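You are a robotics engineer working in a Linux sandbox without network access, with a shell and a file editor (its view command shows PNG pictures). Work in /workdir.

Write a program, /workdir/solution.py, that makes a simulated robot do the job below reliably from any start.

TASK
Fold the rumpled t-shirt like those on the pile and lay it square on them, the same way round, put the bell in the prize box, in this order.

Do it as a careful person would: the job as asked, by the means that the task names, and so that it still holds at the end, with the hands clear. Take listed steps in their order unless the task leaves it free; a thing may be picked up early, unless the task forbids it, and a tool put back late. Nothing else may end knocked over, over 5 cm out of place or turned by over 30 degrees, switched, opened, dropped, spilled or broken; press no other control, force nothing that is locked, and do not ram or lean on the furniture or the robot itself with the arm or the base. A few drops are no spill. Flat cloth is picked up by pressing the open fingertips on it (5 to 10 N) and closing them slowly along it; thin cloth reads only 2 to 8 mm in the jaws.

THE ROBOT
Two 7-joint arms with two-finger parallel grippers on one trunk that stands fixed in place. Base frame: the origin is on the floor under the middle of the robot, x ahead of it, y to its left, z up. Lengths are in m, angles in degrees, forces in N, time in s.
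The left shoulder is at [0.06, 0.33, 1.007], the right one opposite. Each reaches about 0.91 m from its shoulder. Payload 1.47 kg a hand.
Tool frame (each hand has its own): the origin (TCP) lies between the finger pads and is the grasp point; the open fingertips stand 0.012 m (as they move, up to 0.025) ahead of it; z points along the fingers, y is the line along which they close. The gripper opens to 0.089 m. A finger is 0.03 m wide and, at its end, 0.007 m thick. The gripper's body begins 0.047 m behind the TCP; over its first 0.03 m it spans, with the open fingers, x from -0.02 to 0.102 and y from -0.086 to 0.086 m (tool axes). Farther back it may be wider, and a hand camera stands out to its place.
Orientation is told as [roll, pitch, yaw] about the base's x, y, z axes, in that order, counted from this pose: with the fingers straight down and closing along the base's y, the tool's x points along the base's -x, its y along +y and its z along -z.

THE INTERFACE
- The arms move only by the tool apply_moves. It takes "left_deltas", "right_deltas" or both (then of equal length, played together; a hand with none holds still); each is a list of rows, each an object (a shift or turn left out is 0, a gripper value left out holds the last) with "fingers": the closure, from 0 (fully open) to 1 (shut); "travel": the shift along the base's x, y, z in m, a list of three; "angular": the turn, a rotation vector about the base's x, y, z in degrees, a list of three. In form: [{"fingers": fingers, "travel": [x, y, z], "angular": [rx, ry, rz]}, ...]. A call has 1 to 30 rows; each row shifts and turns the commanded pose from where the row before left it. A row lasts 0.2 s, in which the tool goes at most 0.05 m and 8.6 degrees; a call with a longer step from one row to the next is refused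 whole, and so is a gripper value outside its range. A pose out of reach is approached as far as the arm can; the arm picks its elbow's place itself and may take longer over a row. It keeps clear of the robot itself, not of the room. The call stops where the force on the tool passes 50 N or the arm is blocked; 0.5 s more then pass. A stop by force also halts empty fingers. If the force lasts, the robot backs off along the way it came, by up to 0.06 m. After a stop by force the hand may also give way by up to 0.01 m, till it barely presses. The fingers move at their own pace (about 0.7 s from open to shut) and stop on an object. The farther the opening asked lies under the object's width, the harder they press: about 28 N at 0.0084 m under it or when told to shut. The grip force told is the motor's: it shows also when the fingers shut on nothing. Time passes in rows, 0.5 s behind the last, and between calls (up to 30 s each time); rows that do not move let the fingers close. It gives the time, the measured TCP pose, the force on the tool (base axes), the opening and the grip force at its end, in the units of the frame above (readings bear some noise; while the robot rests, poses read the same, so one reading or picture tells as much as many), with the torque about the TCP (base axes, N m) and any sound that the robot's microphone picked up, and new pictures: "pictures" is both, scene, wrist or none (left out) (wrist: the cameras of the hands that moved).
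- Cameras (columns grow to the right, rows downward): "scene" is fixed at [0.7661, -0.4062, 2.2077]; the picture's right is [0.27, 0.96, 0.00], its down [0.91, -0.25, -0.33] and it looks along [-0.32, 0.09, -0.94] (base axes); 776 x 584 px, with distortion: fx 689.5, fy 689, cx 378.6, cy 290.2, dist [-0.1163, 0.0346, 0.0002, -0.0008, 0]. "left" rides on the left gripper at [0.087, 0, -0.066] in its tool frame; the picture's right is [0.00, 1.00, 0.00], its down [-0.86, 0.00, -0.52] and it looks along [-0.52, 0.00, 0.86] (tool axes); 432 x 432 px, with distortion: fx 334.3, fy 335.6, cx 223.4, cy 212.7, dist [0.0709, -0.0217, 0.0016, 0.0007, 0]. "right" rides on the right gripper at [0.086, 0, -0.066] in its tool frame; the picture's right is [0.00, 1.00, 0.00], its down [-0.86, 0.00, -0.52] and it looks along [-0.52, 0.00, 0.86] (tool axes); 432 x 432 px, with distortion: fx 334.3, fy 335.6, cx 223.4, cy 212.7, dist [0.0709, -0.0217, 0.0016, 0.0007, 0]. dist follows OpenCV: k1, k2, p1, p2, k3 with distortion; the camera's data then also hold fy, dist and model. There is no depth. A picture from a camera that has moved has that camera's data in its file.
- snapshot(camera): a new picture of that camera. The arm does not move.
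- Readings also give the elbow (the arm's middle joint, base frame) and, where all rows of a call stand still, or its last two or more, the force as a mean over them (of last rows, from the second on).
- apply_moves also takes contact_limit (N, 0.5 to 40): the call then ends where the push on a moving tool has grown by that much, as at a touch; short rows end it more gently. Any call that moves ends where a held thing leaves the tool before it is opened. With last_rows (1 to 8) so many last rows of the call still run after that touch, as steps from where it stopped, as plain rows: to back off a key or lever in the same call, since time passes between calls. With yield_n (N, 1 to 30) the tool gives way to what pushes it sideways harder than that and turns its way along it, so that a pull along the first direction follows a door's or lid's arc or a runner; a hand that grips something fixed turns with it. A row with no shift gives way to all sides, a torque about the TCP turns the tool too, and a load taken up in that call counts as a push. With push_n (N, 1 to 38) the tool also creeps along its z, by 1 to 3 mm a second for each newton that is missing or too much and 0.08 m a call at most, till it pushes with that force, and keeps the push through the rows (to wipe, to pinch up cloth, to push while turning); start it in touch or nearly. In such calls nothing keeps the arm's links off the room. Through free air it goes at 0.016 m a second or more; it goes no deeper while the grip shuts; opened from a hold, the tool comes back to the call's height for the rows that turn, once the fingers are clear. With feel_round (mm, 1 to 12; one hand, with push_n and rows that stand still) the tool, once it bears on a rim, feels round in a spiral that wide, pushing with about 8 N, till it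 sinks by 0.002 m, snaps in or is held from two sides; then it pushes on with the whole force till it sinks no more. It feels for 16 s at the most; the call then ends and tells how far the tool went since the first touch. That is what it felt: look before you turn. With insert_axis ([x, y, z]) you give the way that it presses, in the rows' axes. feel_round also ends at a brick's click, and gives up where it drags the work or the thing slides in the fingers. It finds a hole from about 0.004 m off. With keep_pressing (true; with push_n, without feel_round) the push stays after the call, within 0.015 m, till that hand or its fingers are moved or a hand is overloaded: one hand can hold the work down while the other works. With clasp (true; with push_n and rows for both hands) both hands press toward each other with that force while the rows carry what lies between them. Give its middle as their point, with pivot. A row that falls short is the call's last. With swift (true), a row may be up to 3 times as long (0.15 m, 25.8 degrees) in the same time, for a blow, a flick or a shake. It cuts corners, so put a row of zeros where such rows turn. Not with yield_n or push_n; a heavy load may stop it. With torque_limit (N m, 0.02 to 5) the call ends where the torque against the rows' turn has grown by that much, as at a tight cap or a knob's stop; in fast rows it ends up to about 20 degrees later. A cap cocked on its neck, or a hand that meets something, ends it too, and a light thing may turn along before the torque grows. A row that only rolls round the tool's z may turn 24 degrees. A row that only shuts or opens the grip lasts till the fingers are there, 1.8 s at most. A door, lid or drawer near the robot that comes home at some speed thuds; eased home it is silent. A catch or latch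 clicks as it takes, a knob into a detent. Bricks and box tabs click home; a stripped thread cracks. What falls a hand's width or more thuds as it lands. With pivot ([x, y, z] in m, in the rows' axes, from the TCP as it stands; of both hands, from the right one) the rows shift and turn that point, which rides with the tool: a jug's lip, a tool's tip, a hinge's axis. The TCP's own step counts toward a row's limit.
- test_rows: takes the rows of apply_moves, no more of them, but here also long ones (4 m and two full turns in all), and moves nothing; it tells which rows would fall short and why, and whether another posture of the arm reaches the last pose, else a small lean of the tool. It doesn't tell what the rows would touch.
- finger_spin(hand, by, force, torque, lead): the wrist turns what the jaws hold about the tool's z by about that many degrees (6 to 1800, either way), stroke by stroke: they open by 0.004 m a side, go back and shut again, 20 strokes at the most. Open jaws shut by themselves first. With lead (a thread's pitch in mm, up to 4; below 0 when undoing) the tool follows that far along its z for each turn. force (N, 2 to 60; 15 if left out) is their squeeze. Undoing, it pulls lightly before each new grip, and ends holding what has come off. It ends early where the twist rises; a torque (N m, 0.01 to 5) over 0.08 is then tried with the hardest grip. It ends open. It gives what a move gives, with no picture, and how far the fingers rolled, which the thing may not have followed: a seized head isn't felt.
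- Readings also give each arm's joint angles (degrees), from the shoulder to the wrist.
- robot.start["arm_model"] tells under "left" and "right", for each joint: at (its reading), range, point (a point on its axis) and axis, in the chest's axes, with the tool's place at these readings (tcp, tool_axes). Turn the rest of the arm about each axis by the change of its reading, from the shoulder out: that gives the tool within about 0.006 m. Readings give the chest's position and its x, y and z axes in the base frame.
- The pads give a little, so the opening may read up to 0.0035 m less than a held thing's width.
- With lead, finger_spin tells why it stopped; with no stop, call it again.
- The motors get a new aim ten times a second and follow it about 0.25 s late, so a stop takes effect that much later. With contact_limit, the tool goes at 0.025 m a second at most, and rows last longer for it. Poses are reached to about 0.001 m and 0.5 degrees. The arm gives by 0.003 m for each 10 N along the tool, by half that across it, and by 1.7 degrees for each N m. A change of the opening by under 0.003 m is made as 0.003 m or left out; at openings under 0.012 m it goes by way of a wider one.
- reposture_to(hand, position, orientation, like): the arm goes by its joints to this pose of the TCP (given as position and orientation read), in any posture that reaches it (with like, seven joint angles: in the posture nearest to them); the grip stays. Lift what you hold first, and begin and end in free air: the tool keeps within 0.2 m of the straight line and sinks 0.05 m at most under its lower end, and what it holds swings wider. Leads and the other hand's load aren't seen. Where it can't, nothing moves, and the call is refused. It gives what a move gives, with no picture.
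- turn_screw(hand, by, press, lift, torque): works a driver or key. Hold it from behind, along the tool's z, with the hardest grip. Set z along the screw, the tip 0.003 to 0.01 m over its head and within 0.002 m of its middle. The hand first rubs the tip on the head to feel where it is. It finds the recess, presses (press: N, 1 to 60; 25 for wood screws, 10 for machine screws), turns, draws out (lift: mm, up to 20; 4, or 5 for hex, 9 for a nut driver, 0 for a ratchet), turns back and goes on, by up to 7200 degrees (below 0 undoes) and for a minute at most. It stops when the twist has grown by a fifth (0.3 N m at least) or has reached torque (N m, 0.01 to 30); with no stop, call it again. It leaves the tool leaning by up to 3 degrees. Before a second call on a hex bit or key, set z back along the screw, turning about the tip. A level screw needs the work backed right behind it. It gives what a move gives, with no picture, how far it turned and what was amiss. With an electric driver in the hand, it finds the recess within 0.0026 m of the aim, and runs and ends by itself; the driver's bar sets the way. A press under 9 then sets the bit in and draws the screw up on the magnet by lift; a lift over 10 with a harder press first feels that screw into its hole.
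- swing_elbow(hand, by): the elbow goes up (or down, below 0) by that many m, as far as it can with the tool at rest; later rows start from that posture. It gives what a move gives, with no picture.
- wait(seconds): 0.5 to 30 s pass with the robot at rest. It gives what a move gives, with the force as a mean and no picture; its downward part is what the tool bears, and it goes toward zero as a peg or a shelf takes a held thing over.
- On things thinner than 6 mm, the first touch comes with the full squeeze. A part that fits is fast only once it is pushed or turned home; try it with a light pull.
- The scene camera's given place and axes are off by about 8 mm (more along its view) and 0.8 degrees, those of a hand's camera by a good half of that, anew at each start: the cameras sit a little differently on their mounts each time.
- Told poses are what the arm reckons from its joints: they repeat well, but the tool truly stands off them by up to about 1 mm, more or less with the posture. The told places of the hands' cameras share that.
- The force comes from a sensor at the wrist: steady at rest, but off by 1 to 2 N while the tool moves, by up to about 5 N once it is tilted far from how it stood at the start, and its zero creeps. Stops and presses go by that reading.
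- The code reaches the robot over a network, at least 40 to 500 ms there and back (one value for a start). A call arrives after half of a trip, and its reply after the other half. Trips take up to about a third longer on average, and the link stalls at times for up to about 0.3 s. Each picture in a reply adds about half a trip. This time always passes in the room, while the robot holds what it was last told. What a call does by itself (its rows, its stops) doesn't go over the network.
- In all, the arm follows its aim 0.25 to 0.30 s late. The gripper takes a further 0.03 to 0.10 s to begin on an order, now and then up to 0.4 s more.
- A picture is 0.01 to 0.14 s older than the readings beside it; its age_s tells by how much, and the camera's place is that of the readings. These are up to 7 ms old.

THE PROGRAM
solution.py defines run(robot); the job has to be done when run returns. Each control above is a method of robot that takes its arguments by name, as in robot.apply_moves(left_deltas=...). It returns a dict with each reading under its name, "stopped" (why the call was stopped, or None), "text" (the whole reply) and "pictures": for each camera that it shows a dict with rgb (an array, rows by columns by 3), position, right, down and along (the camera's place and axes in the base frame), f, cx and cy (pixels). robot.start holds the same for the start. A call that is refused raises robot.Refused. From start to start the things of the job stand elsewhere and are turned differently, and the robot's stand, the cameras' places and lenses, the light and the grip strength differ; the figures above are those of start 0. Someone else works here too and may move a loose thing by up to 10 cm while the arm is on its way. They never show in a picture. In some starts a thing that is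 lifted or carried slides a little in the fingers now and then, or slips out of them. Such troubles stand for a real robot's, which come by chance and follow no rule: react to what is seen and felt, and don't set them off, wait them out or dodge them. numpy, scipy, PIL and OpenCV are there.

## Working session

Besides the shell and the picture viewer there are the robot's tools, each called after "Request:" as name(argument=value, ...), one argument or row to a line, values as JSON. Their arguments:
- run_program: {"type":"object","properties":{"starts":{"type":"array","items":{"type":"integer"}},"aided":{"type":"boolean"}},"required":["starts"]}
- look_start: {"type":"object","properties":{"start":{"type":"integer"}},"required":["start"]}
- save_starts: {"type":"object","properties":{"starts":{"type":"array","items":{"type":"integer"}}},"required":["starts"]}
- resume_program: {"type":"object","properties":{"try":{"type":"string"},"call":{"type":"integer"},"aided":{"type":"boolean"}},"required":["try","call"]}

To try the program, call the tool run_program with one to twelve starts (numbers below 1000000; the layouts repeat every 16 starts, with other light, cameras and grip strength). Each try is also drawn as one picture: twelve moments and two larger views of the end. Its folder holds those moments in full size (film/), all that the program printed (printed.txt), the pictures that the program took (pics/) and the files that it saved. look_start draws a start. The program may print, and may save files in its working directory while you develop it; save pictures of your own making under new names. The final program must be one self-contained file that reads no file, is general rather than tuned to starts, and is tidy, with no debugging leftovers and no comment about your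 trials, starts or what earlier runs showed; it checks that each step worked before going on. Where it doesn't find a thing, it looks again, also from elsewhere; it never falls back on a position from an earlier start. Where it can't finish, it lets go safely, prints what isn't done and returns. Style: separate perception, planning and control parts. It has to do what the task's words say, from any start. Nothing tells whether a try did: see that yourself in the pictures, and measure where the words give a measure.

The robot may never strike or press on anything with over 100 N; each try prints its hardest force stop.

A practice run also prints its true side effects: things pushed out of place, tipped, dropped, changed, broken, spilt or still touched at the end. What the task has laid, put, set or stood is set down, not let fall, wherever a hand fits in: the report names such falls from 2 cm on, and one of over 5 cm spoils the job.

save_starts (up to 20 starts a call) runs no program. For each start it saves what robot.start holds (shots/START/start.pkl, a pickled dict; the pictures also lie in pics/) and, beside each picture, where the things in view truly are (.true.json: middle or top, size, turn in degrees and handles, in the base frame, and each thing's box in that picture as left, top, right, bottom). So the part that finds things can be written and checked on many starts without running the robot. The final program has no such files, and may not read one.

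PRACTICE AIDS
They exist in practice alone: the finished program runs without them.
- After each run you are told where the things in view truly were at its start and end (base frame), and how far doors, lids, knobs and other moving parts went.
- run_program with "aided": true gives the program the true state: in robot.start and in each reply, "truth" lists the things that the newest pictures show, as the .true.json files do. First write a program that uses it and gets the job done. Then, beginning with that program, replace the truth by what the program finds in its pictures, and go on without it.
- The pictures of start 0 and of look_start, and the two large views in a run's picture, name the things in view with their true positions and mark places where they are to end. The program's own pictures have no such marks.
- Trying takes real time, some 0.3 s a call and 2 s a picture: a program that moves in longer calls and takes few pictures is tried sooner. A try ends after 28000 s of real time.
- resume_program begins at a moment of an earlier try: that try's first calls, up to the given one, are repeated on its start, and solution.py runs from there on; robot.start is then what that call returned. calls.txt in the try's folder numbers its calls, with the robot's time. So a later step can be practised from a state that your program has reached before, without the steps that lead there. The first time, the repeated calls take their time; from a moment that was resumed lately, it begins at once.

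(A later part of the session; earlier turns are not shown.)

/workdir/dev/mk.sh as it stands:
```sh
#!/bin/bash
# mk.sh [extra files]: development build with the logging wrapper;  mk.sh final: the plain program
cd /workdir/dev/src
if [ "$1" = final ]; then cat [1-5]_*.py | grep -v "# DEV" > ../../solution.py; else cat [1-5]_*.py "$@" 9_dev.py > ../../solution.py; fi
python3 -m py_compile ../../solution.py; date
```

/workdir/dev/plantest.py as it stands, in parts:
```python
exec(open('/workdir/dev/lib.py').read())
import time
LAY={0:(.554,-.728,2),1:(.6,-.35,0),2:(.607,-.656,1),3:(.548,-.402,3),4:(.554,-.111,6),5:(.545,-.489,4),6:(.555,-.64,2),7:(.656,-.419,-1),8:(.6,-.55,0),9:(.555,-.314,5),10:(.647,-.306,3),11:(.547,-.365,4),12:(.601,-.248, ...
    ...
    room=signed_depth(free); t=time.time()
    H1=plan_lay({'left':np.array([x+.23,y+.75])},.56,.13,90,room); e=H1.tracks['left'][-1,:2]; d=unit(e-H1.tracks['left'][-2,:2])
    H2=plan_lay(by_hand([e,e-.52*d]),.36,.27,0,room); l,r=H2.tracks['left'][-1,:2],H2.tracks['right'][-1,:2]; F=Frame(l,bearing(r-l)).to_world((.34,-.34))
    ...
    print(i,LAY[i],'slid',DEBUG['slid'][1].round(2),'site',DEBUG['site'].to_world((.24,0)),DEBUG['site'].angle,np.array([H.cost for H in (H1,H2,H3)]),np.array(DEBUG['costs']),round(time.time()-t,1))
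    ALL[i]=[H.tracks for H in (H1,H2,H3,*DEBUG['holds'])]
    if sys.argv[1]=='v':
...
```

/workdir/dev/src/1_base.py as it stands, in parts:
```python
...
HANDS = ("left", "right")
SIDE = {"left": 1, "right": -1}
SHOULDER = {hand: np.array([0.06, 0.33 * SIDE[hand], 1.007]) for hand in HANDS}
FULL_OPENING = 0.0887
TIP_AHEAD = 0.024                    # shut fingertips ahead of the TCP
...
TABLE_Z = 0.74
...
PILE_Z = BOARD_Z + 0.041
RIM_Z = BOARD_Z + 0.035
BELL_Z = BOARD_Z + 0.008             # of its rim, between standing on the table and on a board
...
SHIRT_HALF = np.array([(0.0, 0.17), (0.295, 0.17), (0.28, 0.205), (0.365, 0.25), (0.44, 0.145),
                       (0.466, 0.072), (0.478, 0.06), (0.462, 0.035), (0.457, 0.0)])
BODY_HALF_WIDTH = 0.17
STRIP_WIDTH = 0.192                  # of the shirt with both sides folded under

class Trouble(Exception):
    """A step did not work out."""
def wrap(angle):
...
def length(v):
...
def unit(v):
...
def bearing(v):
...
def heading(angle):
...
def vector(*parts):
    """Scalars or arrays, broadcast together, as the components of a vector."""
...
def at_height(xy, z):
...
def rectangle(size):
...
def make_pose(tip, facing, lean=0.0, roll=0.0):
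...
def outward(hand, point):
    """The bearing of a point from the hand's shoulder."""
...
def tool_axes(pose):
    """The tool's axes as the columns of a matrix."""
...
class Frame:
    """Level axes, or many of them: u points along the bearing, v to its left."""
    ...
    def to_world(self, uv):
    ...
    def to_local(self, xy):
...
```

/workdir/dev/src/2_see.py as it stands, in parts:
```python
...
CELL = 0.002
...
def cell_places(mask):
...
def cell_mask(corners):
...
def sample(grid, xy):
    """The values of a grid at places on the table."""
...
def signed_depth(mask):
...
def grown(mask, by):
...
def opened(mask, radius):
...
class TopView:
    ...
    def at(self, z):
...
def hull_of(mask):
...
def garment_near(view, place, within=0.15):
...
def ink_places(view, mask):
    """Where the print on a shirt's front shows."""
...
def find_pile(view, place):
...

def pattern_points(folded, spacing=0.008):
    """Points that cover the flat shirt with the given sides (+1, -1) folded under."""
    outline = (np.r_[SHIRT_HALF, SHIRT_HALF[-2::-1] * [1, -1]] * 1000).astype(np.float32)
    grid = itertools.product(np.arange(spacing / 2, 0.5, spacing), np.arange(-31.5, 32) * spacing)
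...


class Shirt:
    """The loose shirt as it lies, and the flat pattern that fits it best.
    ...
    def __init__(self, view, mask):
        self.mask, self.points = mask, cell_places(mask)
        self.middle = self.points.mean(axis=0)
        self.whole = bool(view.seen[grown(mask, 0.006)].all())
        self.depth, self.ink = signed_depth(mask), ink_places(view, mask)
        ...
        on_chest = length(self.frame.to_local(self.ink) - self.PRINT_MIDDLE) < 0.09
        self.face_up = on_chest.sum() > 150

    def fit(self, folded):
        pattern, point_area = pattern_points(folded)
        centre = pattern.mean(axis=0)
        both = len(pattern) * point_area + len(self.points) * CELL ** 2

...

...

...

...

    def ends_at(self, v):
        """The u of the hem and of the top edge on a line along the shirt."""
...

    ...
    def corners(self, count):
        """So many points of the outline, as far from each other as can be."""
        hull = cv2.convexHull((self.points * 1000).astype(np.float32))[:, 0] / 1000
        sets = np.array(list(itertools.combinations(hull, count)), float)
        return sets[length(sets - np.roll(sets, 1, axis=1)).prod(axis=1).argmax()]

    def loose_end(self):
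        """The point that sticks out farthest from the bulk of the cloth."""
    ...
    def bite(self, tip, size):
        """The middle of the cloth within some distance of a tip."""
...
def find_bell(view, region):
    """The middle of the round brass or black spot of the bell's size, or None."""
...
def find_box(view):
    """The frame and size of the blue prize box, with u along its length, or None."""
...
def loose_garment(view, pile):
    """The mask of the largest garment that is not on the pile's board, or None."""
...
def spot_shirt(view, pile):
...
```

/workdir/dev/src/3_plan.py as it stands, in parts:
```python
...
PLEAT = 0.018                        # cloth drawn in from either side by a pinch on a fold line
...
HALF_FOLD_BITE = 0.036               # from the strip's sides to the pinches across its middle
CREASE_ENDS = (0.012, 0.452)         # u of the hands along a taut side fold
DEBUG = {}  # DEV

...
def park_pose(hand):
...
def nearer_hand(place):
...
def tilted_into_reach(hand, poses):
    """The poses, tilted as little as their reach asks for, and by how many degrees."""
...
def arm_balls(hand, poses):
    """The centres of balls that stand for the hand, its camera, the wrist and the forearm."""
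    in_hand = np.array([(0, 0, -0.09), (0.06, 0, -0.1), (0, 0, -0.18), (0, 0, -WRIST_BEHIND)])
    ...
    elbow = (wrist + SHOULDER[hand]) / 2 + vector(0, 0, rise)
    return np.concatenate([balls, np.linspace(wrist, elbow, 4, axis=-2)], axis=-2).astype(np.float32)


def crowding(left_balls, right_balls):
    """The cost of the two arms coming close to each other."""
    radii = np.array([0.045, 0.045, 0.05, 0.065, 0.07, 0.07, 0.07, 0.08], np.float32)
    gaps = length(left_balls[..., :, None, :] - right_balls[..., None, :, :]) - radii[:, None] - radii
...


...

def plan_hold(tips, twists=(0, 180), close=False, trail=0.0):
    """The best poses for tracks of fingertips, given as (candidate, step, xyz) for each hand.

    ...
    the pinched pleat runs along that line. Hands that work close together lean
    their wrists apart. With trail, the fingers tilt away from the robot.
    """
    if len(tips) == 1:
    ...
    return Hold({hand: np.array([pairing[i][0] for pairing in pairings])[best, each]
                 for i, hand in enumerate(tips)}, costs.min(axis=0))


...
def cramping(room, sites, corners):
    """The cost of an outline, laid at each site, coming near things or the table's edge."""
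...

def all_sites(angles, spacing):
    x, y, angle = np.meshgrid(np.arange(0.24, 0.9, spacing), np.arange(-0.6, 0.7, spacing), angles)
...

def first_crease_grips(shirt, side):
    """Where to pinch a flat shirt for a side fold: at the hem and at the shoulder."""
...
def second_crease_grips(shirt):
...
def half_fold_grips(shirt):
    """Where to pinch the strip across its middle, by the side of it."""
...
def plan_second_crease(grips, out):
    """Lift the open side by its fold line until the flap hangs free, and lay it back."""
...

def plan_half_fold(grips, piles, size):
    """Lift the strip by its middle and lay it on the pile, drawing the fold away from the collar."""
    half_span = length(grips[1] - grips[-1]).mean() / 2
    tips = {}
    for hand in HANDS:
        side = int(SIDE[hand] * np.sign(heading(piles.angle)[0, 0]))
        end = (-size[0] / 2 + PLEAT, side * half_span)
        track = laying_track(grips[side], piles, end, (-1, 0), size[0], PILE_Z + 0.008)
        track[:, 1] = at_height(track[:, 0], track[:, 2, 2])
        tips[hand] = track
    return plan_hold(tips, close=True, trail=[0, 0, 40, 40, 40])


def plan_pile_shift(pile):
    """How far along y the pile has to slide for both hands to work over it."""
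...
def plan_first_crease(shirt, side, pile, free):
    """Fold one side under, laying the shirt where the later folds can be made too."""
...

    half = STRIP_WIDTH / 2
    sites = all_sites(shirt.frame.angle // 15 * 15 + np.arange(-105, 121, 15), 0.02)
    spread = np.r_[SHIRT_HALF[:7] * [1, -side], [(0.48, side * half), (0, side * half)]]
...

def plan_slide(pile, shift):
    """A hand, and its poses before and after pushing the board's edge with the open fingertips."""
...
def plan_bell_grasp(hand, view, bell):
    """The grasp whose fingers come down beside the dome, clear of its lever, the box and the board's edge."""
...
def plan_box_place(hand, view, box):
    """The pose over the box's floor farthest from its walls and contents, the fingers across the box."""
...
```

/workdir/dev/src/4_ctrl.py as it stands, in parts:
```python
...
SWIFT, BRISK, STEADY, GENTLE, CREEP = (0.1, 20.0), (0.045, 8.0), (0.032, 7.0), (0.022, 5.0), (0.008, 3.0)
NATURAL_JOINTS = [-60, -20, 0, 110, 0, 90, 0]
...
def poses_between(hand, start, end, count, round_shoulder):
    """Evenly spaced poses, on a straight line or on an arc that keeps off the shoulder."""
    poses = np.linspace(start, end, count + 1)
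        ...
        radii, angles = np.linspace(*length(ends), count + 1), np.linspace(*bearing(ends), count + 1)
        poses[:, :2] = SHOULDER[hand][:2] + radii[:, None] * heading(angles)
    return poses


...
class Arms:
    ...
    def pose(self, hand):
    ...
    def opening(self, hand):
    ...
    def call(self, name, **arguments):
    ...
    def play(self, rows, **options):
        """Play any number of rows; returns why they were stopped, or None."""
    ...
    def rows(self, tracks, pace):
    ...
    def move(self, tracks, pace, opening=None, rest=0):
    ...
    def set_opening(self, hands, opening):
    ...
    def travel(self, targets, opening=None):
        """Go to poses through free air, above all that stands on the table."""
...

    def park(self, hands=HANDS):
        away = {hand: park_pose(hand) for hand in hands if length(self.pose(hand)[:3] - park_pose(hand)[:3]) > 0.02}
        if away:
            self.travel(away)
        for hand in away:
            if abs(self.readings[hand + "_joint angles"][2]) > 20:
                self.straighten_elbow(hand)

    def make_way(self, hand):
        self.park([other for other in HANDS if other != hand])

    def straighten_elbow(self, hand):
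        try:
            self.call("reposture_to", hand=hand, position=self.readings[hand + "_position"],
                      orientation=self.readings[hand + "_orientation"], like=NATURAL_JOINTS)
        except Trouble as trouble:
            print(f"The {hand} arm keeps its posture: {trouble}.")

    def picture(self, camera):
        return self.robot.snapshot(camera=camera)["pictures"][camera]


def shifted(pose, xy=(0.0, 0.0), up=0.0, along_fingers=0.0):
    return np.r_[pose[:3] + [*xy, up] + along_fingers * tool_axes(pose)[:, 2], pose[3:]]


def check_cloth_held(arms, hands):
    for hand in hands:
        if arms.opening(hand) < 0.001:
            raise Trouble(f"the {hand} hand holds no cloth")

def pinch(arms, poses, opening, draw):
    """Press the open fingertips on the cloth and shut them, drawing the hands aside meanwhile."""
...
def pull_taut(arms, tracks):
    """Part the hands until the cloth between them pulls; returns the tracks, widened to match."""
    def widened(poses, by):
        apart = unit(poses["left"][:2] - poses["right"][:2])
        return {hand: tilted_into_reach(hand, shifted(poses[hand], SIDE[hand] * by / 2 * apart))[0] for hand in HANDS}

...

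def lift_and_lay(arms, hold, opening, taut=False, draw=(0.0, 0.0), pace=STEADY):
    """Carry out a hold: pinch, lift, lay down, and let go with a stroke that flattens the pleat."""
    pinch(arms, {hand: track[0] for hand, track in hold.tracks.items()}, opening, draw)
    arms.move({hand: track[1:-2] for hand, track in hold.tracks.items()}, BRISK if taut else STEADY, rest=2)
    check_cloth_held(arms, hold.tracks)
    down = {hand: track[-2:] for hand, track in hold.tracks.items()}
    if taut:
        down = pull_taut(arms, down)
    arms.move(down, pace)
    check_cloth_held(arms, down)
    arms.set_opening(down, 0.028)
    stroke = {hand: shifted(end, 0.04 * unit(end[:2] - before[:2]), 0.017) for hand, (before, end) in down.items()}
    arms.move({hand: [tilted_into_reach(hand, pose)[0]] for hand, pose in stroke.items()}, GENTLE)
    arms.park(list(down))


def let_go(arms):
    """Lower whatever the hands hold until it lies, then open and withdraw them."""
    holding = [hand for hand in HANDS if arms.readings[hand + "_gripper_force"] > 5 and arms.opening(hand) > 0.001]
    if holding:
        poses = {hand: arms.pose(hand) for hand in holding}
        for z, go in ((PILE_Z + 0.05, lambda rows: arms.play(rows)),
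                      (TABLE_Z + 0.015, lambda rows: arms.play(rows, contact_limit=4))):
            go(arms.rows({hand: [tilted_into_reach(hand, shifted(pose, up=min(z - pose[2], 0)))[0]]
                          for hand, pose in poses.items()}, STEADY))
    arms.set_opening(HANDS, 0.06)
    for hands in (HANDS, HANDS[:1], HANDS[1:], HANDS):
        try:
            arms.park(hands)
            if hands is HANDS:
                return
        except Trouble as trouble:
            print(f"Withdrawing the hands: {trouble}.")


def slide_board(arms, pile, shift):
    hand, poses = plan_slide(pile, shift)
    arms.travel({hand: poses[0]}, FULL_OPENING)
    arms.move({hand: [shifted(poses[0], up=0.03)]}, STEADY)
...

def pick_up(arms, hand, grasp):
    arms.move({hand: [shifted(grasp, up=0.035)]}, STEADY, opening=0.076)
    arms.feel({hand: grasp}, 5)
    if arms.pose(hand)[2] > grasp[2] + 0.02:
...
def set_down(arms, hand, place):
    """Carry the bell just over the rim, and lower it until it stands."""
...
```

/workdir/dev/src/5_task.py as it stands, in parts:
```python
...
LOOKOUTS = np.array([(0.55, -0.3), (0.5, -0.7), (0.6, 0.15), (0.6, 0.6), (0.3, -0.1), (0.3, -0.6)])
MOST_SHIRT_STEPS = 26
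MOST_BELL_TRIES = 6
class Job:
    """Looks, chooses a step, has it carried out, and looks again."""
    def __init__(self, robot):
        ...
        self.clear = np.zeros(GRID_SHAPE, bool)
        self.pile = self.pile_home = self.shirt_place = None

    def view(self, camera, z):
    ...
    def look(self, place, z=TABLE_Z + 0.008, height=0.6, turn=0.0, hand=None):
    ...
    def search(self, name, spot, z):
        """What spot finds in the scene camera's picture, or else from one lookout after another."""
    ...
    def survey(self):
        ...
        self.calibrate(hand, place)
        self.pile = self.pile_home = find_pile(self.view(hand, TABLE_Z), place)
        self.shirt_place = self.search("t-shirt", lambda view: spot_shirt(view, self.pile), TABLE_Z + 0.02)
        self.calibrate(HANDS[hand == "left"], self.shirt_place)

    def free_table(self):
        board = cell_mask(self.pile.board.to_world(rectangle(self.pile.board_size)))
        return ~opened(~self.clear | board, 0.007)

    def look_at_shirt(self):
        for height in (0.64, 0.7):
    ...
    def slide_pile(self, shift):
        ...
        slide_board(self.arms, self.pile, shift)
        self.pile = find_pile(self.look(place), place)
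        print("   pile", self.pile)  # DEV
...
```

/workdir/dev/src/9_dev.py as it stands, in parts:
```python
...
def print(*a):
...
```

```bash
cd /workdir/dev; cp -r src /tmp/src_015; python3 - <<'E'
import re
def sub(f,a,b,n=1):
    s=open(f).read(); assert s.count(a)>=1,(f,a); open(f,'w').write(s.replace(a,b) if n==0 else s.replace(a,b,n))
def between(f,a,b,new):
    s=open(f).read(); i=s.index(a); j=s.index(b,i) if b else len(s); open(f,'w').write(s[:i]+new+s[j:])
open('ed.py','w').write('''def sub(f,a,b):
    f='/workdir/dev/src/'+f; s=open(f).read(); assert s.count(a)==1,(f,a,s.count(a)); open(f,'w').write(s.replace(a,b))
def between(f,a,b,new):
    f='/workdir/dev/src/'+f; s=open(f).read(); i=s.index(a); j=s.index(b,i) if b else len(s); open(f,'w').write(s[:i]+new+s[j:])
B,S,P,C,T='1_base.py','2_see.py','3_plan.py','4_ctrl.py','5_task.py'
''')
exec(open('ed.py').read())
sub(B,'BODY_HALF_WIDTH = 0.17\n','SHIRT_OUTLINE = np.r_[SHIRT_HALF, SHIRT_HALF[-2::-1] * [1, -1]]\nBODY_HALF_WIDTH = 0.17\n')
sub(S,'(np.r_[SHIRT_HALF, SHIRT_HALF[-2::-1] * [1, -1]] * 1000)','(SHIRT_OUTLINE * 1000)')
sub(S,'''        self.face_up = on_chest.sum() > 150
''','''        self.face_up = on_chest.sum() > 150
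        self.hull = cv2.convexHull((self.points * 1000).astype(np.float32))[:, 0].astype(float) / 1000
        self.hem = self.find_hem()
''')
sub(S,'''    def ends_at(self, v):''','''    def straying(self, corners):
        """How far a line through these places strays from the outline."""
        return np.abs(sample(self.depth, np.linspace(corners[:-1], corners[1:], 12))).max()

    def find_hem(self):
        """The hem's left and right corner if the lower body lies flat, else None."""
        def misfit(corners):
            up = 0.14 * heading(bearing(corners[1] - corners[0]) + 90)
            return self.straying(np.array([corners[0] + up, *corners, corners[1] + up]))

        pairs = [pair for pair in itertools.permutations(self.hull, 2) if 0.3 < length(pair[1] - pair[0]) < 0.38]
        best = min(pairs, key=misfit, default=None)
        return np.array(best) if best and misfit(best) < 0.025 else None

    def lies_flat(self):
        top_edge = self.frame.to_world(SHIRT_OUTLINE[SHIRT_OUTLINE[:, 0] > 0.4])
        return not self.folded and self.match > 0.85 and self.hem is not None and self.straying(top_edge) < 0.03

    def ends_at(self, v):''')
sub(S,'''        hull = cv2.convexHull((self.points * 1000).astype(np.float32))[:, 0] / 1000
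        sets = np.array(list(itertools.combinations(hull, count)), float)
        return sets[length(sets - np.roll(sets, 1, axis=1)).prod(axis=1).argmax()]
''','''        sets = np.array(list(itertools.combinations(self.hull, count)))
        return sets[length(sets - np.roll(sets, 1, axis=1)).prod(axis=1).argmax()]

    def sleeve_tips(self):
        """The tips of the sleeves if the shirt lies doubled along a diagonal, else None."""
        corners = self.corners(3)
        sides = length(corners - np.roll(corners, 1, axis=0))
        side, across, diagonal = np.argsort(sides)
        if 0.28 < sides[side] < 0.43 and sides[across] > 0.45 and sides[diagonal] > 0.49:
            return corners[[across, across - 1]]
        return None

    def farthest_from(self, places):
        return self.hull[length(self.hull[:, None] - places).min(axis=1).argmax()]
''')

# ---- planning
sub(P,'''    return np.concatenate([balls, np.linspace(wrist, elbow, 4, axis=-2)], axis=-2).astype(np.float32)''',
'''    forearm, upper_arm = np.linspace(wrist, elbow, 4, axis=-2), (elbow + SHOULDER[hand])[..., None, :] / 2
    return np.concatenate([balls, forearm, upper_arm], axis=-2).astype(np.float32)''')
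sub(P,'the hand, its camera, the wrist and the forearm.','the hand, its camera, the wrist and the arm.')
sub(P,'0.07, 0.07, 0.07, 0.08]','0.07, 0.07, 0.07, 0.08, 0.07]')
between(P,'def all_sites','def first_crease_grips','''def likely_sites(cost_of, angles, spacing, count):
    """For each angle, so many sites on the table with the least cost; and their costs."""
    x, y = np.meshgrid(np.arange(0.24, 0.9, spacing), np.arange(-0.6, 0.7, spacing))
    places = vector(x.ravel(), y.ravel())
    costs = np.array([cost_of(Frame(places, np.full(len(places), angle))) for angle in angles])
    best = costs.argsort(axis=1)[:, :count]
    return Frame(places[best.ravel()], np.repeat(angles, count)), np.sort(costs, axis=1)[:, :count].ravel()


def off_middle(sites, uv):
    """A slight cost that keeps the work where both hands reach it easily."""
    return (length(sites.to_world(uv) - [0.5, 0.0]) / 0.3) ** 2


def part_way(start, end, share):
    """The places of the hands on their way. Two turn about their middle, so the cloth stays spread."""
    before, after = start - start.mean(axis=0), end - end.mean(axis=0)
    angle = bearing(before) + share * wrap(bearing(after) - bearing(before))
    radius = length(before) + share * (length(after) - length(before))
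    return (start + share * (end - start)).mean(axis=0) + radius[..., None] * heading(angle)


def laying_tracks(grips, ends, way, hang, drag=0.035, levels=(TABLE_Z, TABLE_Z), first_lift=(0.15, 0.7)):
    """Fingertip places that lift cloth at the grips and lay it down trailing behind the hands.

    Grips and ends are given as (hand, candidate, xy), the result as (hand, candidate, step, xyz).
    """
    down = [at_height(ends - back * way, levels[1] + up)
            for back, up in ((hang + drag, hang + 0.02), (0.045, 0.04), (0.0, 0.012))]
    rise = levels[1] + hang + 0.02 - levels[0]
    up = [at_height(part_way(grips, down[0][..., :2], share), levels[0] + lifted * rise)
          for share, lifted in ((0.0, 0.0), first_lift, (0.43, 1.0), (0.72, 1.0))]
    return np.stack(up + down, axis=-2)


def cheapest(holds):
    return min((hold[hold.cost.argmin()] for hold in holds), key=lambda hold: hold.cost)


def plan_lay(grips, ends, outline, wanted, room, level=TABLE_Z):
    """Hang the shirt from one or two grips and lay it on free table.

    The ends are the grips' places in the outline that it will have, whose u had
    best point toward the wanted bearing.
    """
    grips, ends, outline = (np.array(points, float) for points in (grips, ends, outline))
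    way, line = ends[0] - outline.mean(axis=0), unit(ends[-1] - ends[0])
    way = unit(way - line * (way @ line))

    def cost_of(sites):
        return (cramping(room, sites, outline) + off_middle(sites, outline.mean(axis=0))
                + np.abs(wrap(sites.angle - wanted)) / 100)

    sites, cost = likely_sites(cost_of, np.arange(-180.0, 180.0, 15.0), 0.025, 50)
    tracks = laying_tracks(grips[:, None], sites.to_world(ends[:, None]), heading(sites.angle + bearing(way)),
                           ((ends[0] - outline) @ way).max(), drag=0.065, levels=(level, TABLE_Z))
    twists = range(0, 360, 60) if len(grips) == 2 else (0,)
    return cheapest(plan_hold(dict(zip(hands, tracks)), twists, extra=cost)
                    for hands in itertools.permutations(HANDS, len(grips)))


def plan_by_one_end(grip, room, level=TABLE_Z):
    strand = [(0.02, 0.1), (-0.48, 0.14), (-0.56, 0.0), (-0.48, -0.14), (0.02, -0.1)]
    return plan_lay([grip], [(0, 0)], strand, 90, room, level)


def plan_by_two_ends(shirt, tips, room):
    grips = sorted((shirt.bite(tip, 0.022) for tip in tips), key=lambda grip: -grip[1])
    half = length(grips[1] - grips[0]) / 2
    drape = [(0.02, 0.28), (-0.1, 0.26), (-0.37, 0.17), (-0.37, -0.17), (-0.1, -0.26), (0.02, -0.28)]
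    return plan_lay(grips, [(0, half), (0, -half)], drape, 0, room)


def plan_by_edge(shirt, frame, tips, face_up, room):
    """Hang the shirt by the ends of an edge and lay it face up."""
    grips = np.array([shirt.bite(tip, 0.03) for tip in tips])
    return plan_lay(grips, frame.to_local(grips) * [1, 1 if face_up else -1], SHIRT_OUTLINE, COLLAR_BEARING, room)


def plan_by_hem(shirt, room):
    frame = Frame(shirt.hem.mean(axis=0), bearing(shirt.hem[1] - shirt.hem[0]) + 90)
    lower = shirt.points[frame.to_local(shirt.points)[:, 0] < 0.1]
    corners = [lower[(frame.to_local(lower) @ (-1, side)).argmax()] for side in (1, -1)]
    on_body = length(frame.to_local(shirt.ink) - (0.24, 0.0)) < 0.06
    return plan_by_edge(shirt, frame, corners, on_body.sum() > 80, room)


def plan_by_side(shirt, room):
    sides = [[shirt.points[length(shirt.points - tip).argmin()]
              for tip in shirt.frame.to_world([(-0.03, 0.2 * side), (0.375, 0.29 * side)])] for side in (1, -1)]
    return min((plan_by_edge(shirt, shirt.frame, tips, shirt.face_up, room) for tips in sides),
               key=lambda hold: hold.cost)


''')
sub(P,'def plan_hold(tips, twists=(0, 180), close=False, trail=0.0):','def plan_hold(tips, twists=(0, 180), close=False, trail=0.0, extra=0.0):')
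sub(P,'for i, hand in enumerate(tips)}, costs.min(axis=0))','for i, hand in enumerate(tips)}, costs.min(axis=0) + extra)')
sub(P,'the fingers tilt away from the robot.\n','the fingers tilt away from the robot. The extra\n    cost of each candidate is added to that of its poses.\n')
sub(P,'DEBUG = {}','COLLAR_BEARING = -75.0               # of a flat shirt that lies handy for folding\nDEBUG = {}')
between(P,'def plan_half_fold','def plan_pile_shift','''def plan_half_fold(grips, piles, size):
    """Lift the strip by its middle and lay it on the pile, drawing the fold away from the collar."""
    sides = (1, -1) if heading(piles.angle)[0, 0] > 0 else (-1, 1)
    grips = np.array([np.atleast_2d(grips[side]) for side in sides])
    ends = vector(-size[0] / 2 + PLEAT, np.multiply(sides, length(grips[0] - grips[1]).mean() / 2))
    tracks = laying_tracks(grips, piles.to_world(ends[:, None]), -heading(piles.angle), size[0],
                           levels=(TABLE_Z, PILE_Z + 0.008), first_lift=(0.0, 1.0))
    return plan_hold(dict(zip(HANDS, tracks)), close=True, trail=[0, 0, 17, 29, 40, 40, 40])


''')
between(P,'    half = STRIP_WIDTH / 2\n    sites = all_sites','def plan_slide','''    half, room = STRIP_WIDTH / 2, signed_depth(free)
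    spread = np.r_[SHIRT_HALF[:7] * [1, -side], [(0.48, side * half), (0, side * half)]]

    def cost_of(sites):
        return (cramping(room, sites, spread) + off_middle(sites, (0.24, 0))
                + cramping(off_board, sites, rectangle((0.52, STRIP_WIDTH + 0.04)) + [0.24, 0])
                + cramping(off_board, sites, rectangle((0.06, 0.34)) + [0.24, 0]))

    sites, cost = likely_sites(cost_of, shirt.frame.angle // 15 * 15 + np.arange(-120, 136, 15), 0.02, 200)
    ends = sites.to_world(vector(CREASE_ENDS, side * (half - PLEAT))[:, None])
    second = plan_second_crease({hand: sites.to_world((u, -side * half)) for hand, u in zip(hands, CREASE_ENDS)},
                                heading(sites.angle - side * 90))
    piles = Frame(pile.frame.origin + slid + 0 * sites.origin, pile.frame.angle + 0 * sites.angle)
    last = plan_half_fold({s: sites.to_world((0.24, s * (half - HALF_FOLD_BITE))) for s in (1, -1)},
                          piles, pile.size)
    tracks = laying_tracks(points[:, None], ends, heading(sites.angle + side * 90), 0.34)
    first = plan_hold(dict(zip(hands, tracks))); total = cost + first.cost + second.cost + last.cost; best = total.argmin(); DEBUG[side] = dict(total=total[best], site=sites[best], slid=slid, costs=[c[best] for c in (cost, first.cost, second.cost, last.cost)], holds=(first[best], second[best], last[best]))  # DEV
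    return plan_hold(dict(zip(hands, tracks)), extra=cost + second.cost + last.cost)


def next_step(shirt, done):
    """What to do with the shirt as it lies, given the steps that led to this.

    Each hanging lets other corners drop out: one end shows a second, two ends
    show the sleeves, and the sleeves show the hem, by which it hangs flat.
    """
    last = done[-1] if done else None
    lately = list(itertools.takewhile(lambda step: step != "by one end", reversed(done)))
    folds = len(shirt.folded) if shirt.face_up and shirt.match > 0.87 else 0
    choices = [("stack", folds == 2 and last in ("second side", "stack")),
               ("second side", folds == 1 and last in ("first side", "second side")),
               ("first side", shirt.lies_flat() and shirt.face_up),
               ("by one side", shirt.lies_flat()),
               ("by the hem", shirt.hem is not None),
               ("by the sleeves", last == "by two ends" and shirt.sleeve_tips() is not None),
               ("by two ends", last == "by one end" or shirt.area > 0.115)]
    return next((step for step, fits in choices if fits and lately.count(step) < 3), "by one end")


''')
sub(S,'self.middle = self.points.mean(axis=0)\n','self.middle, self.area = self.points.mean(axis=0), len(self.points) * CELL ** 2\n')
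sub(S,'len(pattern) * point_area + len(self.points) * CELL ** 2','len(pattern) * point_area + self.area')

# ---- control
sub(C,'''radii[:, None] * heading(angles)
    return poses''','''radii[:, None] * heading(angles)
    poses[1:], _ = tilted_into_reach(hand, poses[1:])
    return poses''')
sub(C,'"""Evenly spaced poses, on','"""Evenly spaced poses within reach, on')
between(C,'    def park(self','    def picture','''    def park(self, hands=HANDS):
        away = {hand: park_pose(hand) for hand in hands if not self.is_parked(hand)}
        try:
            if away:
                self.travel(away)
        except Trouble as trouble:
            print(f"Withdrawing the arms joint by joint: {trouble}.")
        for hand in away:
            if abs(self.readings[hand + "_joint angles"][2]) > 20 or not self.is_parked(hand):
                self.reposture(hand, away[hand])
        if not all(map(self.is_parked, away)):
            raise Trouble("an arm could not be withdrawn")

    def is_parked(self, hand):
        return length(self.pose(hand)[:3] - park_pose(hand)[:3]) < 0.02

    def make_way(self, hand):
        self.park([other for other in HANDS if other != hand])

    def reposture(self, hand, pose):
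        """Go to a pose by the joints, with the elbow upright."""
        axes = tool_axes(pose)
        try:
            self.call("reposture_to", hand=hand, position=(pose[:3] - TIP_AHEAD * axes[:, 2]).tolist(),
                      orientation=Rotation.from_matrix(axes * [-1, 1, -1]).as_euler("xyz", degrees=True).tolist(),
                      like=NATURAL_JOINTS)
        except Trouble as trouble:
            print(f"The {hand} arm keeps its posture: {trouble}.")

''')
sub(C,'''{hand: tilted_into_reach(hand, shifted(poses[hand], SIDE[hand] * by / 2 * apart))[0] for hand in HANDS}''','''{hand: shifted(poses[hand], SIDE[hand] * by / 2 * apart) for hand in HANDS}''')
between(C,'def lift_and_lay','def slide_board','''def lift_and_lay(arms, hold, opening, taut=False, draw=(0.0, 0.0), pace=STEADY):
    """Carry out a hold: pinch, lift, lay down, and let go with a stroke that flattens the pleat.

    Once the cloth is on its way, it is laid down as planned even if a hand loses it.
    """
    def part(steps):
        return {hand: track[steps] for hand, track in hold.tracks.items()}

    pinch(arms, part(0), opening, draw)
    arms.move(part(slice(1, 2)), STEADY)
    check_cloth_held(arms, hold.tracks)
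    if len(next(iter(hold.tracks.values()))) > 4:
        arms.move(part(slice(2, -2)), STEADY, rest=2)
    down = pull_taut(arms, part(slice(-2, None))) if taut else part(slice(-2, None))
    arms.move(down, pace)
    check_cloth_held(arms, down)
    arms.set_opening(down, 0.028)
    arms.move({hand: [shifted(end, 0.04 * unit(end[:2] - before[:2]), 0.017)]
               for hand, (before, end) in down.items()}, GENTLE)
    arms.park(list(down))


def let_go(arms):
    """Lower whatever the hands hold until it lies, then open and withdraw them."""
    holding = [hand for hand in HANDS if arms.readings[hand + "_gripper_force"] > 5 and arms.opening(hand) > 0.001]
    try:
        if holding:
            poses = {hand: arms.pose(hand) for hand in holding}
            for z, options in ((PILE_Z + 0.05, {}), (TABLE_Z + 0.012, {"contact_limit": 4})):
                lowered = {hand: [shifted(pose, up=min(z - pose[2], 0))] for hand, pose in poses.items()}
                arms.play(arms.rows(lowered, STEADY), **options)
        arms.set_opening(HANDS, 0.06)
        arms.park()
    except Trouble as trouble:
        print(f"While letting go: {trouble}.")


''')

# ---- job
between(T,'    def look_at_shirt',None,'''    def room(self):
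        return signed_depth(self.free_table())

    def look_at_shirt(self):
        """The shirt on the table, or None if it is on the pile."""
        for height in (0.64, 0.7):
            view = self.look(self.shirt_place, height=height)
            if loose_garment(view, self.pile) is None:
                if self.done[-1:] in (["stack"], ["off the pile"]):
                    return None
                view = self.look(self.search("t-shirt", lambda v: spot_shirt(v, self.pile), view.z), height=height)
            mask = loose_garment(view, self.pile)
            if mask is None:
                raise Trouble("the t-shirt is not where it seemed to be")
            shirt = Shirt(view, mask)
            self.shirt_place = shirt.middle
            if shirt.whole:
                break
        return shirt

    def look_at_pile(self, shift=0.0):
        place = self.pile.frame.origin + (0, shift)
        self.pile = find_pile(self.look(place), place)
        print("   pile", self.pile)  # DEV

    def carry_out(self, step, hold, opening, **options):
        if len(hold.tracks) == 1:
            self.arms.make_way(*hold.tracks)
        else:
            self.arms.park()
        print("   hold", step, round(float(hold.cost), 2), {h: np.round(t[[0, -3, -1]], 2).tolist() for h, t in hold.tracks.items()})  # DEV
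        self.done.append(step)
        tracks = np.array(list(hold.tracks.values()))[..., :2]
        self.released = tracks[:, -1]
        lift_and_lay(self.arms, hold, opening, **options)
        self.shirt_place = tracks[:, [-3, -1, -1]].mean(axis=(0, 1))

    def spread(self, step, shirt):
        if step == "by one end":
            tip = shirt.farthest_from(self.released) if self.done else shirt.loose_end()
            grip = shirt.bite(shirt.bite(tip, 0.045), 0.025)
            self.carry_out(step, plan_by_one_end(grip, self.room()), 0.06, pace=BRISK)
        elif step in ("by two ends", "by the sleeves"):
            tips = shirt.corners(2) if step == "by two ends" else shirt.sleeve_tips()
            self.carry_out(step, plan_by_two_ends(shirt, tips, self.room()), 0.04, taut=True, pace=BRISK)
        else:
            plan = plan_by_hem if step == "by the hem" else plan_by_side
            self.carry_out(step, plan(shirt, self.room()), 0.04, taut=True, pace=BRISK)

    def fold_first_side(self, shirt):
        hold = cheapest(plan_first_crease(shirt, side, self.pile, self.free_table()) for side in (1, -1))
        print("   first side", {s: (d["site"].angle, np.round(d["costs"], 1).tolist()) for s, d in DEBUG.items()})  # DEV
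        if hold.cost > AWKWARD and self.done[-1:] != ["by one side"]:
            self.spread("by one side", shirt)
        else:
            self.carry_out("first side", hold, 2 * PLEAT)

    def fold_second_side(self, shirt):
        points = second_crease_grips(shirt)
        out = heading(bearing(points[1] - points[0]) - 90 * shirt.folded[0])
        hold = cheapest(plan_second_crease(dict(zip(hands, points[:, None])), out[None])
                        for hands in itertools.permutations(HANDS))
        self.carry_out("second side", hold, 2 * PLEAT, draw=-PLEAT * out)

    def slide_pile(self, shift):
        before = self.pile.board.origin
        self.arms.make_way(nearer_hand(before))
        slide_board(self.arms, self.pile, shift)
        self.look_at_pile(shift)
        self.pile_shift += self.pile.board.origin[1] - before[1]

    def slide_pile_home(self):
        """Returns whether the pile's board stands where it was found."""
        if abs(self.pile_shift) > 0.012:
            self.slide_pile(-self.pile_shift)
        return abs(self.pile_shift) <= 0.012

    def fold_onto_pile(self, shirt):
        """Returns whether the shirt then lies square on the pile."""
        self.look_at_pile()
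        shift = plan_pile_shift(self.pile)
        if shift:
            self.slide_pile(shift)
        piles = Frame(self.pile.frame.origin[None], np.array([self.pile.frame.angle]))
        self.carry_out("stack", plan_half_fold(half_fold_grips(shirt), piles, self.pile.size)[0], 0.05, pace=GENTLE)
        view = self.look(self.pile.frame.origin, PILE_Z + 0.012)
        return lies_square(view, self.pile)

    def advance_shirt(self):
        """Take the next step with the shirt; returns whether it is stacked."""
        shirt = self.look_at_shirt()
        if shirt is None:
            hold = plan_by_one_end(self.pile.frame.origin, self.room(), PILE_Z + 0.015)
            self.carry_out("off the pile", hold, 0.06)
            return False
        step = next_step(shirt, self.done)
        print("STEP", step, "match", round(shirt.match, 3), shirt.folded, shirt.face_up, shirt.whole, shirt.frame.origin.round(3), round(shirt.frame.angle), length(shirt.corners(3) - np.roll(shirt.corners(3), 1, 0)).round(3))  # DEV
        if len(self.done) >= DEV_STEPS and step not in ("stack", "second side"): return True  # DEV
        if step == "stack":
            return self.fold_onto_pile(shirt)
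        if step != "by one end":
            self.slide_pile_home()
        if step == "second side":
            self.fold_second_side(shirt)
        elif step == "first side":
            self.fold_first_side(shirt)
        else:
            self.spread(step, shirt)
        return False

    def look_down(self, hand, pose, z):
        """The view from an upright hand some way above a pose."""
        self.arms.make_way(hand)
        self.arms.travel({hand: pose}, FULL_OPENING)
        return self.view(hand, z)

    def aim_at_bell(self, hand, bell, table):
        """The grasp for the bell, from two looks on the way to it."""
        grasp = make_pose(at_height(bell, BELL_Z), outward(hand, bell))
        for _ in range(2):
            view = self.look_down(hand, grasp, BELL_Z)
            bell = find_bell(view, table)
            if bell is None:
                raise Trouble("the bell is not where it was")
            grasp = plan_bell_grasp(hand, view, bell)
            print("   bell", grasp.round(3))  # DEV
        return grasp

    def box_bell(self):
        """Returns whether the bell is seen in the box afterwards."""
        table = grown(hull_of(opened(self.clear, 0.03)), 0.03)
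        place = self.search("prize box", find_box, RIM_Z)[0].origin
        hand = nearer_hand(place)
        over_box = make_pose(at_height(place, RIM_Z + 0.2), outward(hand, place))
        view = self.look_down(hand, over_box, RIM_Z)
        box = find_box(view)
        if box is None:
            raise Trouble("the prize box is not where it seemed to be")
        inside = cell_mask(box[0].to_world(rectangle(box[1] - 0.03)))
        if find_bell(view.at(BELL_Z), inside) is not None:
            return True
        bell = self.search("bell", lambda other: find_bell(other, table), BELL_Z)
        pick_up(self.arms, hand, self.aim_at_bell(hand, bell, table))
        set_down(self.arms, hand, plan_box_place(hand, view, box))
        return find_bell(self.look_down(hand, over_box, BELL_Z), inside) is not None

    def keep_at(self, step, most):
        """Repeat a step until it reports success; returns whether it did."""
        for _ in range(most):
            try:
                if step():
                    return True
            except Trouble as trouble:
                print(f"Trying again: {trouble}.")
                let_go(self.arms)
        return False


DEV_STEPS = 7  # DEV


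def run(robot):
    job = Job(robot)
    if not (job.keep_at(job.survey, 3) and job.keep_at(job.advance_shirt, MOST_SHIRT_STEPS)):
        print("Not done: the t-shirt does not lie folded on the pile.")
    if not job.keep_at(job.slide_pile_home, 4):
        print("Not done: the pile's board is not back in its place.")
    if not job.keep_at(job.box_bell, MOST_BELL_TRIES):
        print("Not done: the bell is not in the prize box.")
    let_go(job.arms)
    job.arms.picture("scene")  # DEV
''')
sub(T,'self.pile = self.pile_home = self.shirt_place = None\n','self.pile = self.shirt_place = self.released = None\n        self.pile_shift = 0.0\n        self.done = []\n')
sub(T,'self.pile = self.pile_home = find_pile','self.pile = find_pile')
sub(T,'''self.calibrate(HANDS[hand == "left"], self.shirt_place)
''','''self.calibrate(HANDS[hand == "left"], self.shirt_place)
        print("   pile", self.pile)  # DEV
        return True
''')
sub(T,'MOST_SHIRT_STEPS = 26','AWKWARD = 4.0                        # cost of a side fold at which the shirt is laid handier first\nMOST_SHIRT_STEPS = 40')
sub(C,'def pick_up(arms, hand, grasp):\n','def pick_up(arms, hand, grasp):\n    arms.travel({hand: grasp})\n')
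sub(S,'def pattern_points','''def lies_square(view, pile):
    """Whether the pile's outline has kept its edges, with a print in its place on top."""
    mask = garment_near(view, pile.frame.origin)
    local, ink = (pile.frame.to_local(points) for points in (cell_places(mask), ink_places(view, mask)))
    beyond = np.abs([local.min(axis=0), local.max(axis=0)]) - pile.size / 2
    print("VERDICT beyond", beyond.round(3).tolist(), "ink", len(ink), len(ink) and np.median(ink, axis=0).round(3)); return True  # DEV
    return beyond.max() < 0.02 and len(ink) > 150 and length(np.median(ink, axis=0) - (-0.06, 0.0)) < 0.03


def pattern_points''')
E
python3 - <<'E'
s=open('/workdir/dev/plantest.py').read()
i=s.index("    H1=plan_lay"); j=s.index("    ALL[i]")
s=s[:i]+'''    def put(fr):
        T=copy.copy(S); T.frame=fr; T.points=fr.to_world(S.local); T.ink=fr.to_world(S0.to_local(S.ink)); T.hem=fr.to_world(S0.to_local(S.hem)); return T
    def ends(H): return H.tracks['left'][-1,:2],H.tracks['right'][-1,:2]
    def crease(T):
        [plan_first_crease(T,sd,P,free) for sd in (1,-1)]; sd=min((1,-1),key=lambda k:DEBUG[k]['total']); DEBUG.update(DEBUG[sd])
        return f"th{wrap(T.frame.angle):.0f} sd{sd} {DEBUG['total']:.1f} ->{wrap(DEBUG['site'].angle):.0f} {np.round(DEBUG['costs'],1)}"
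    H1=plan_by_one_end(np.array([x+.13,y+.75]),room); tr,=H1.tracks.values(); e=tr[-1,:2]; d=unit(e-tr[-2,:2])
    class Z: bite=staticmethod(lambda p,s:p)
    H2=plan_by_two_ends(Z,[e,e-.45*d],room); l,r=ends(H2); F=Frame((l+r)/2,bearing(r-l)+90)
    T=put(Frame(F.to_world((-.35,0)),F.angle)); T.ink=T.ink[:0]
    H3=plan_by_hem(T,room); l,r=ends(H3); T=put(Frame((l+r)/2,bearing(r-l)-90)); t1=time.time()-t
    out=crease(T); HS=[H1,H2,H3]
    if DEBUG['total']>3:
        H4=plan_by_side(T,room); HS.append(H4); l,r=ends(H4); l0,r0=(T.frame.to_local(H4.tracks[h][0,:2]) for h in HANDS)
        ang=bearing(r-l)-bearing(r0-l0); T=put(Frame(Frame(l,ang).to_world(-l0),ang)); out+=' || '+crease(T)
    print(i,LAY[i][:2],'slid',DEBUG['slid'][1].round(2),f'dir{bearing(d):.0f},{F.angle:.0f}',np.array([H.cost for H in HS]).round(1),out,round(t1),round(time.time()-t))
'''+s[j:].replace("(H1,H2,H3,*","(*HS,*")
open('/workdir/dev/plantest.py','w').write(s.replace('import time','import time,copy'))
E
cd /workdir/dev; time python3 plantest.py q
```

```text
0 (0.554, -0.728) slid 0.38 dir90,0 [0.4 0.2 1.1 1.3] th-165 sd-1 12.5 ->-90 [9.9 0.5 0.  2.1] || th-90 sd-1 2.3 ->-15 [0.6 0.9 0.1 0.6] 6 21
1 (0.6, -0.35) slid 0.06 dir90,0 [0.6 0.1 1.5] th180 sd1 2.7 ->-75 [0.4 0.2 0.  2.1] 5 10
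2 (0.607, -0.656) slid 0.38 dir90,0 [0.3 0.  1.2 1.1] th-165 sd-1 7.7 ->-90 [6.2 0.1 0.  1.4] || th-90 sd1 4.1 ->-15 [0.4 2.3 0.2 1.2] 5 20
3 (0.548, -0.402) slid 0.04 dir90,0 [0.5 0.  1.2] th-165 sd-1 2.8 ->-75 [0.1 0.4 0.  2.3] 7 13
4 (0.554, -0.111) slid 0.0 dir90,0 [1.2 1.2 3.3 3.8] th165 sd1 216.0 ->105 [  1.6 181.7   0.   32.7] || th-90 sd1 4.8 ->-45 [1.1 2.3 0.3 1.2] 6 25
5 (0.545, -0.489) slid 0.12 dir90,0 [0.5 0.  1.1] th-165 sd-1 2.7 ->-75 [0.1 0.4 0.  2.2] 5 12
6 (0.555, -0.64) slid 0.3 dir90,0 [0.2 0.  1.1 0.8] th-165 sd1 4.8 ->-45 [0.4 1.9 0.1 2.4] || th-90 sd-1 1.8 ->-15 [0.1 0.9 0.1 0.7] 7 29
7 (0.656, -0.419) slid 0.22 dir90,0 [0.5 0.1 1.5 1.1] th180 sd1 3.4 ->-60 [0.8 1.8 0.1 0.7] || th-120 sd1 2.6 ->-60 [0.8 0.9 0.1 0.7] 6 21
8 (0.6, -0.55) slid 0.26 dir90,0 [0.6 0.  1.1 0.9] th-165 sd-1 3.8 ->-75 [2.1 0.3 0.  1.4] || th-90 sd1 2.3 ->-45 [0.5 0.4 0.1 1.4] 5 20
9 (0.555, -0.314) slid 0.0 dir90,0 [0.6 0.2 1.5 0.6] th180 sd1 3.7 ->-75 [0.2 0.6 0.  3. ] || th-105 sd1 2.3 ->-45 [0.1 0.4 0.  1.7] 5 20
10 (0.647, -0.306) slid 0.08 dir90,0 [0.6 0.3 2.2] th165 sd1 2.8 ->90 [0.6 1.3 0.  0.8] 5 11
11 (0.547, -0.365) slid 0.0 dir90,0 [0.5 0.1 1.3 0.7] th180 sd-1 3.5 ->90 [0.5 2.1 0.  0.9] || th-90 sd-1 1.8 ->-15 [0.  1.1 0.  0.6] 7 27
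12 (0.601, -0.248) slid 0.0 dir90,0 [0.8 0.4 2.  1. ] th165 sd1 6.4 ->75 [0.8 5.4 0.  0.3] || th-120 sd1 2.0 ->-60 [0.6 0.4 0.  1.1] 7 28
13 (0.646, -0.409) slid 0.16 dir90,0 [0.5 0.1 1.5 1.1] th180 sd1 4.0 ->-60 [0.7 1.8 0.1 1.4] || th-120 sd1 2.6 ->-60 [0.6 0.5 0.1 1.4] 7 30
14 (0.651, -0.323) slid 0.1 dir90,0 [0.6 0.2 2. ] th165 sd1 2.4 ->90 [0.4 1.1 0.  0.9] 7 15
15 (0.604, -0.245) slid 0.0 dir90,0 [0.8 0.4 2.  1. ] th165 sd1 6.7 ->75 [0.7 4.7 0.  1.2] || th-120 sd1 2.2 ->-60 [0.7 0.4 0.  1.1] 7 28
real	5m31.511s
user	5m24.673s
sys	0m6.791s
```

```bash
cd /workdir/dev; time python3 fake.py 2>&1 | cut -c1-200 | tail -32; ./mk.sh
```

```text
Still running in the background as job /tmp/bash_jobs.1000/7e769066dcdf (pid 3392).
```

```bash
kill -- -$(cat /tmp/bash_jobs.1000/7e769066dcdf/pid); cd /workdir/dev; timeout -s INT 100 python3 -u fake.py 2>&1 | cut -c1-200 | tail -32
```

```text
    if not (job.keep_at(job.survey, 3) and job.keep_at(job.advance_shirt, MOST_SHIRT_STEPS)):
                                           ~~~~~~~~~~~^^^^^^^^^^^^^^^^^^^^^^^^^^^^^^^^^^^^^
  File "/workdir/dev/src/5_task.py", line 218, in keep_at
    if step():
       ~~~~^^
  File "/workdir/dev/src/5_task.py", line 167, in advance_shirt
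    return self.fold_onto_pile(shirt)
           ~~~~~~~~~~~~~~~~~~~^^^^^^^
  File "/workdir/dev/src/5_task.py", line 152, in fold_onto_pile
    self.carry_out("stack", plan_half_fold(half_fold_grips(shirt), piles, self.pile.size)[0], 0.05, pace=GENTLE)
    ~~~~~~~~~~~~~~^^^^^^^^^^^^^^^^^^^^^^^^^^^^^^^^^^^^^^^^^^^^^^^^^^^^^^^^^^^^^^^^^^^^^^^^^^^^^^^^^^^^^^^^^^^^^^
  File "/workdir/dev/src/5_task.py", line 102, in carry_out
    lift_and_lay(self.arms, hold, opening, **options)
    ~~~~~~~~~~~~^^^^^^^^^^^^^^^^^^^^^^^^^^^^^^^^^^^^^
  File "/workdir/dev/src/4_ctrl.py", line 196, in lift_and_lay
    arms.move(part(slice(2, -2)), STEADY, rest=2)
    ~~~~~~~~~^^^^^^^^^^^^^^^^^^^^^^^^^^^^^^^^^^^^
  File "/workdir/dev/src/4_ctrl.py", line 89, in move
    rows = {hand: part + [STILL] * rest for hand, part in self.rows(tracks, pace).items()}
                                                          ~~~~~~~~~^^^^^^^^^^^^^^
  File "/workdir/dev/src/4_ctrl.py", line 85, in rows
    return rows_through({hand: [self.pose(hand), *track] for hand, track in tracks.items()},
                        pace, round_shoulder=pace is SWIFT)
  File "/workdir/dev/src/4_ctrl.py", line 39, in rows_through
    steps = {hand: steps_along(poses_between(hand, *track[leg:leg + 2], count, round_shoulder))
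                   ~~~~~~~~~~~^^^^^^^^^^^^^^^^^^^^^^^^^^^^^^^^^^^^^^^^^^^^^^^^^^^^^^^^^^^^^^^^^
  File "/workdir/dev/src/4_ctrl.py", line 29, in steps_along
    axes = tool_axes(poses)
  File "/workdir/dev/src/1_base.py", line 100, in tool_axes
    turned = Rotation.from_euler("ZXY", angles, degrees=True).as_matrix()
             ~~~~~~~~~~~~~~~~~~~^^^^^^^^^^^^^^^^^^^^^^^^^^^^^
KeyboardInterrupt
```

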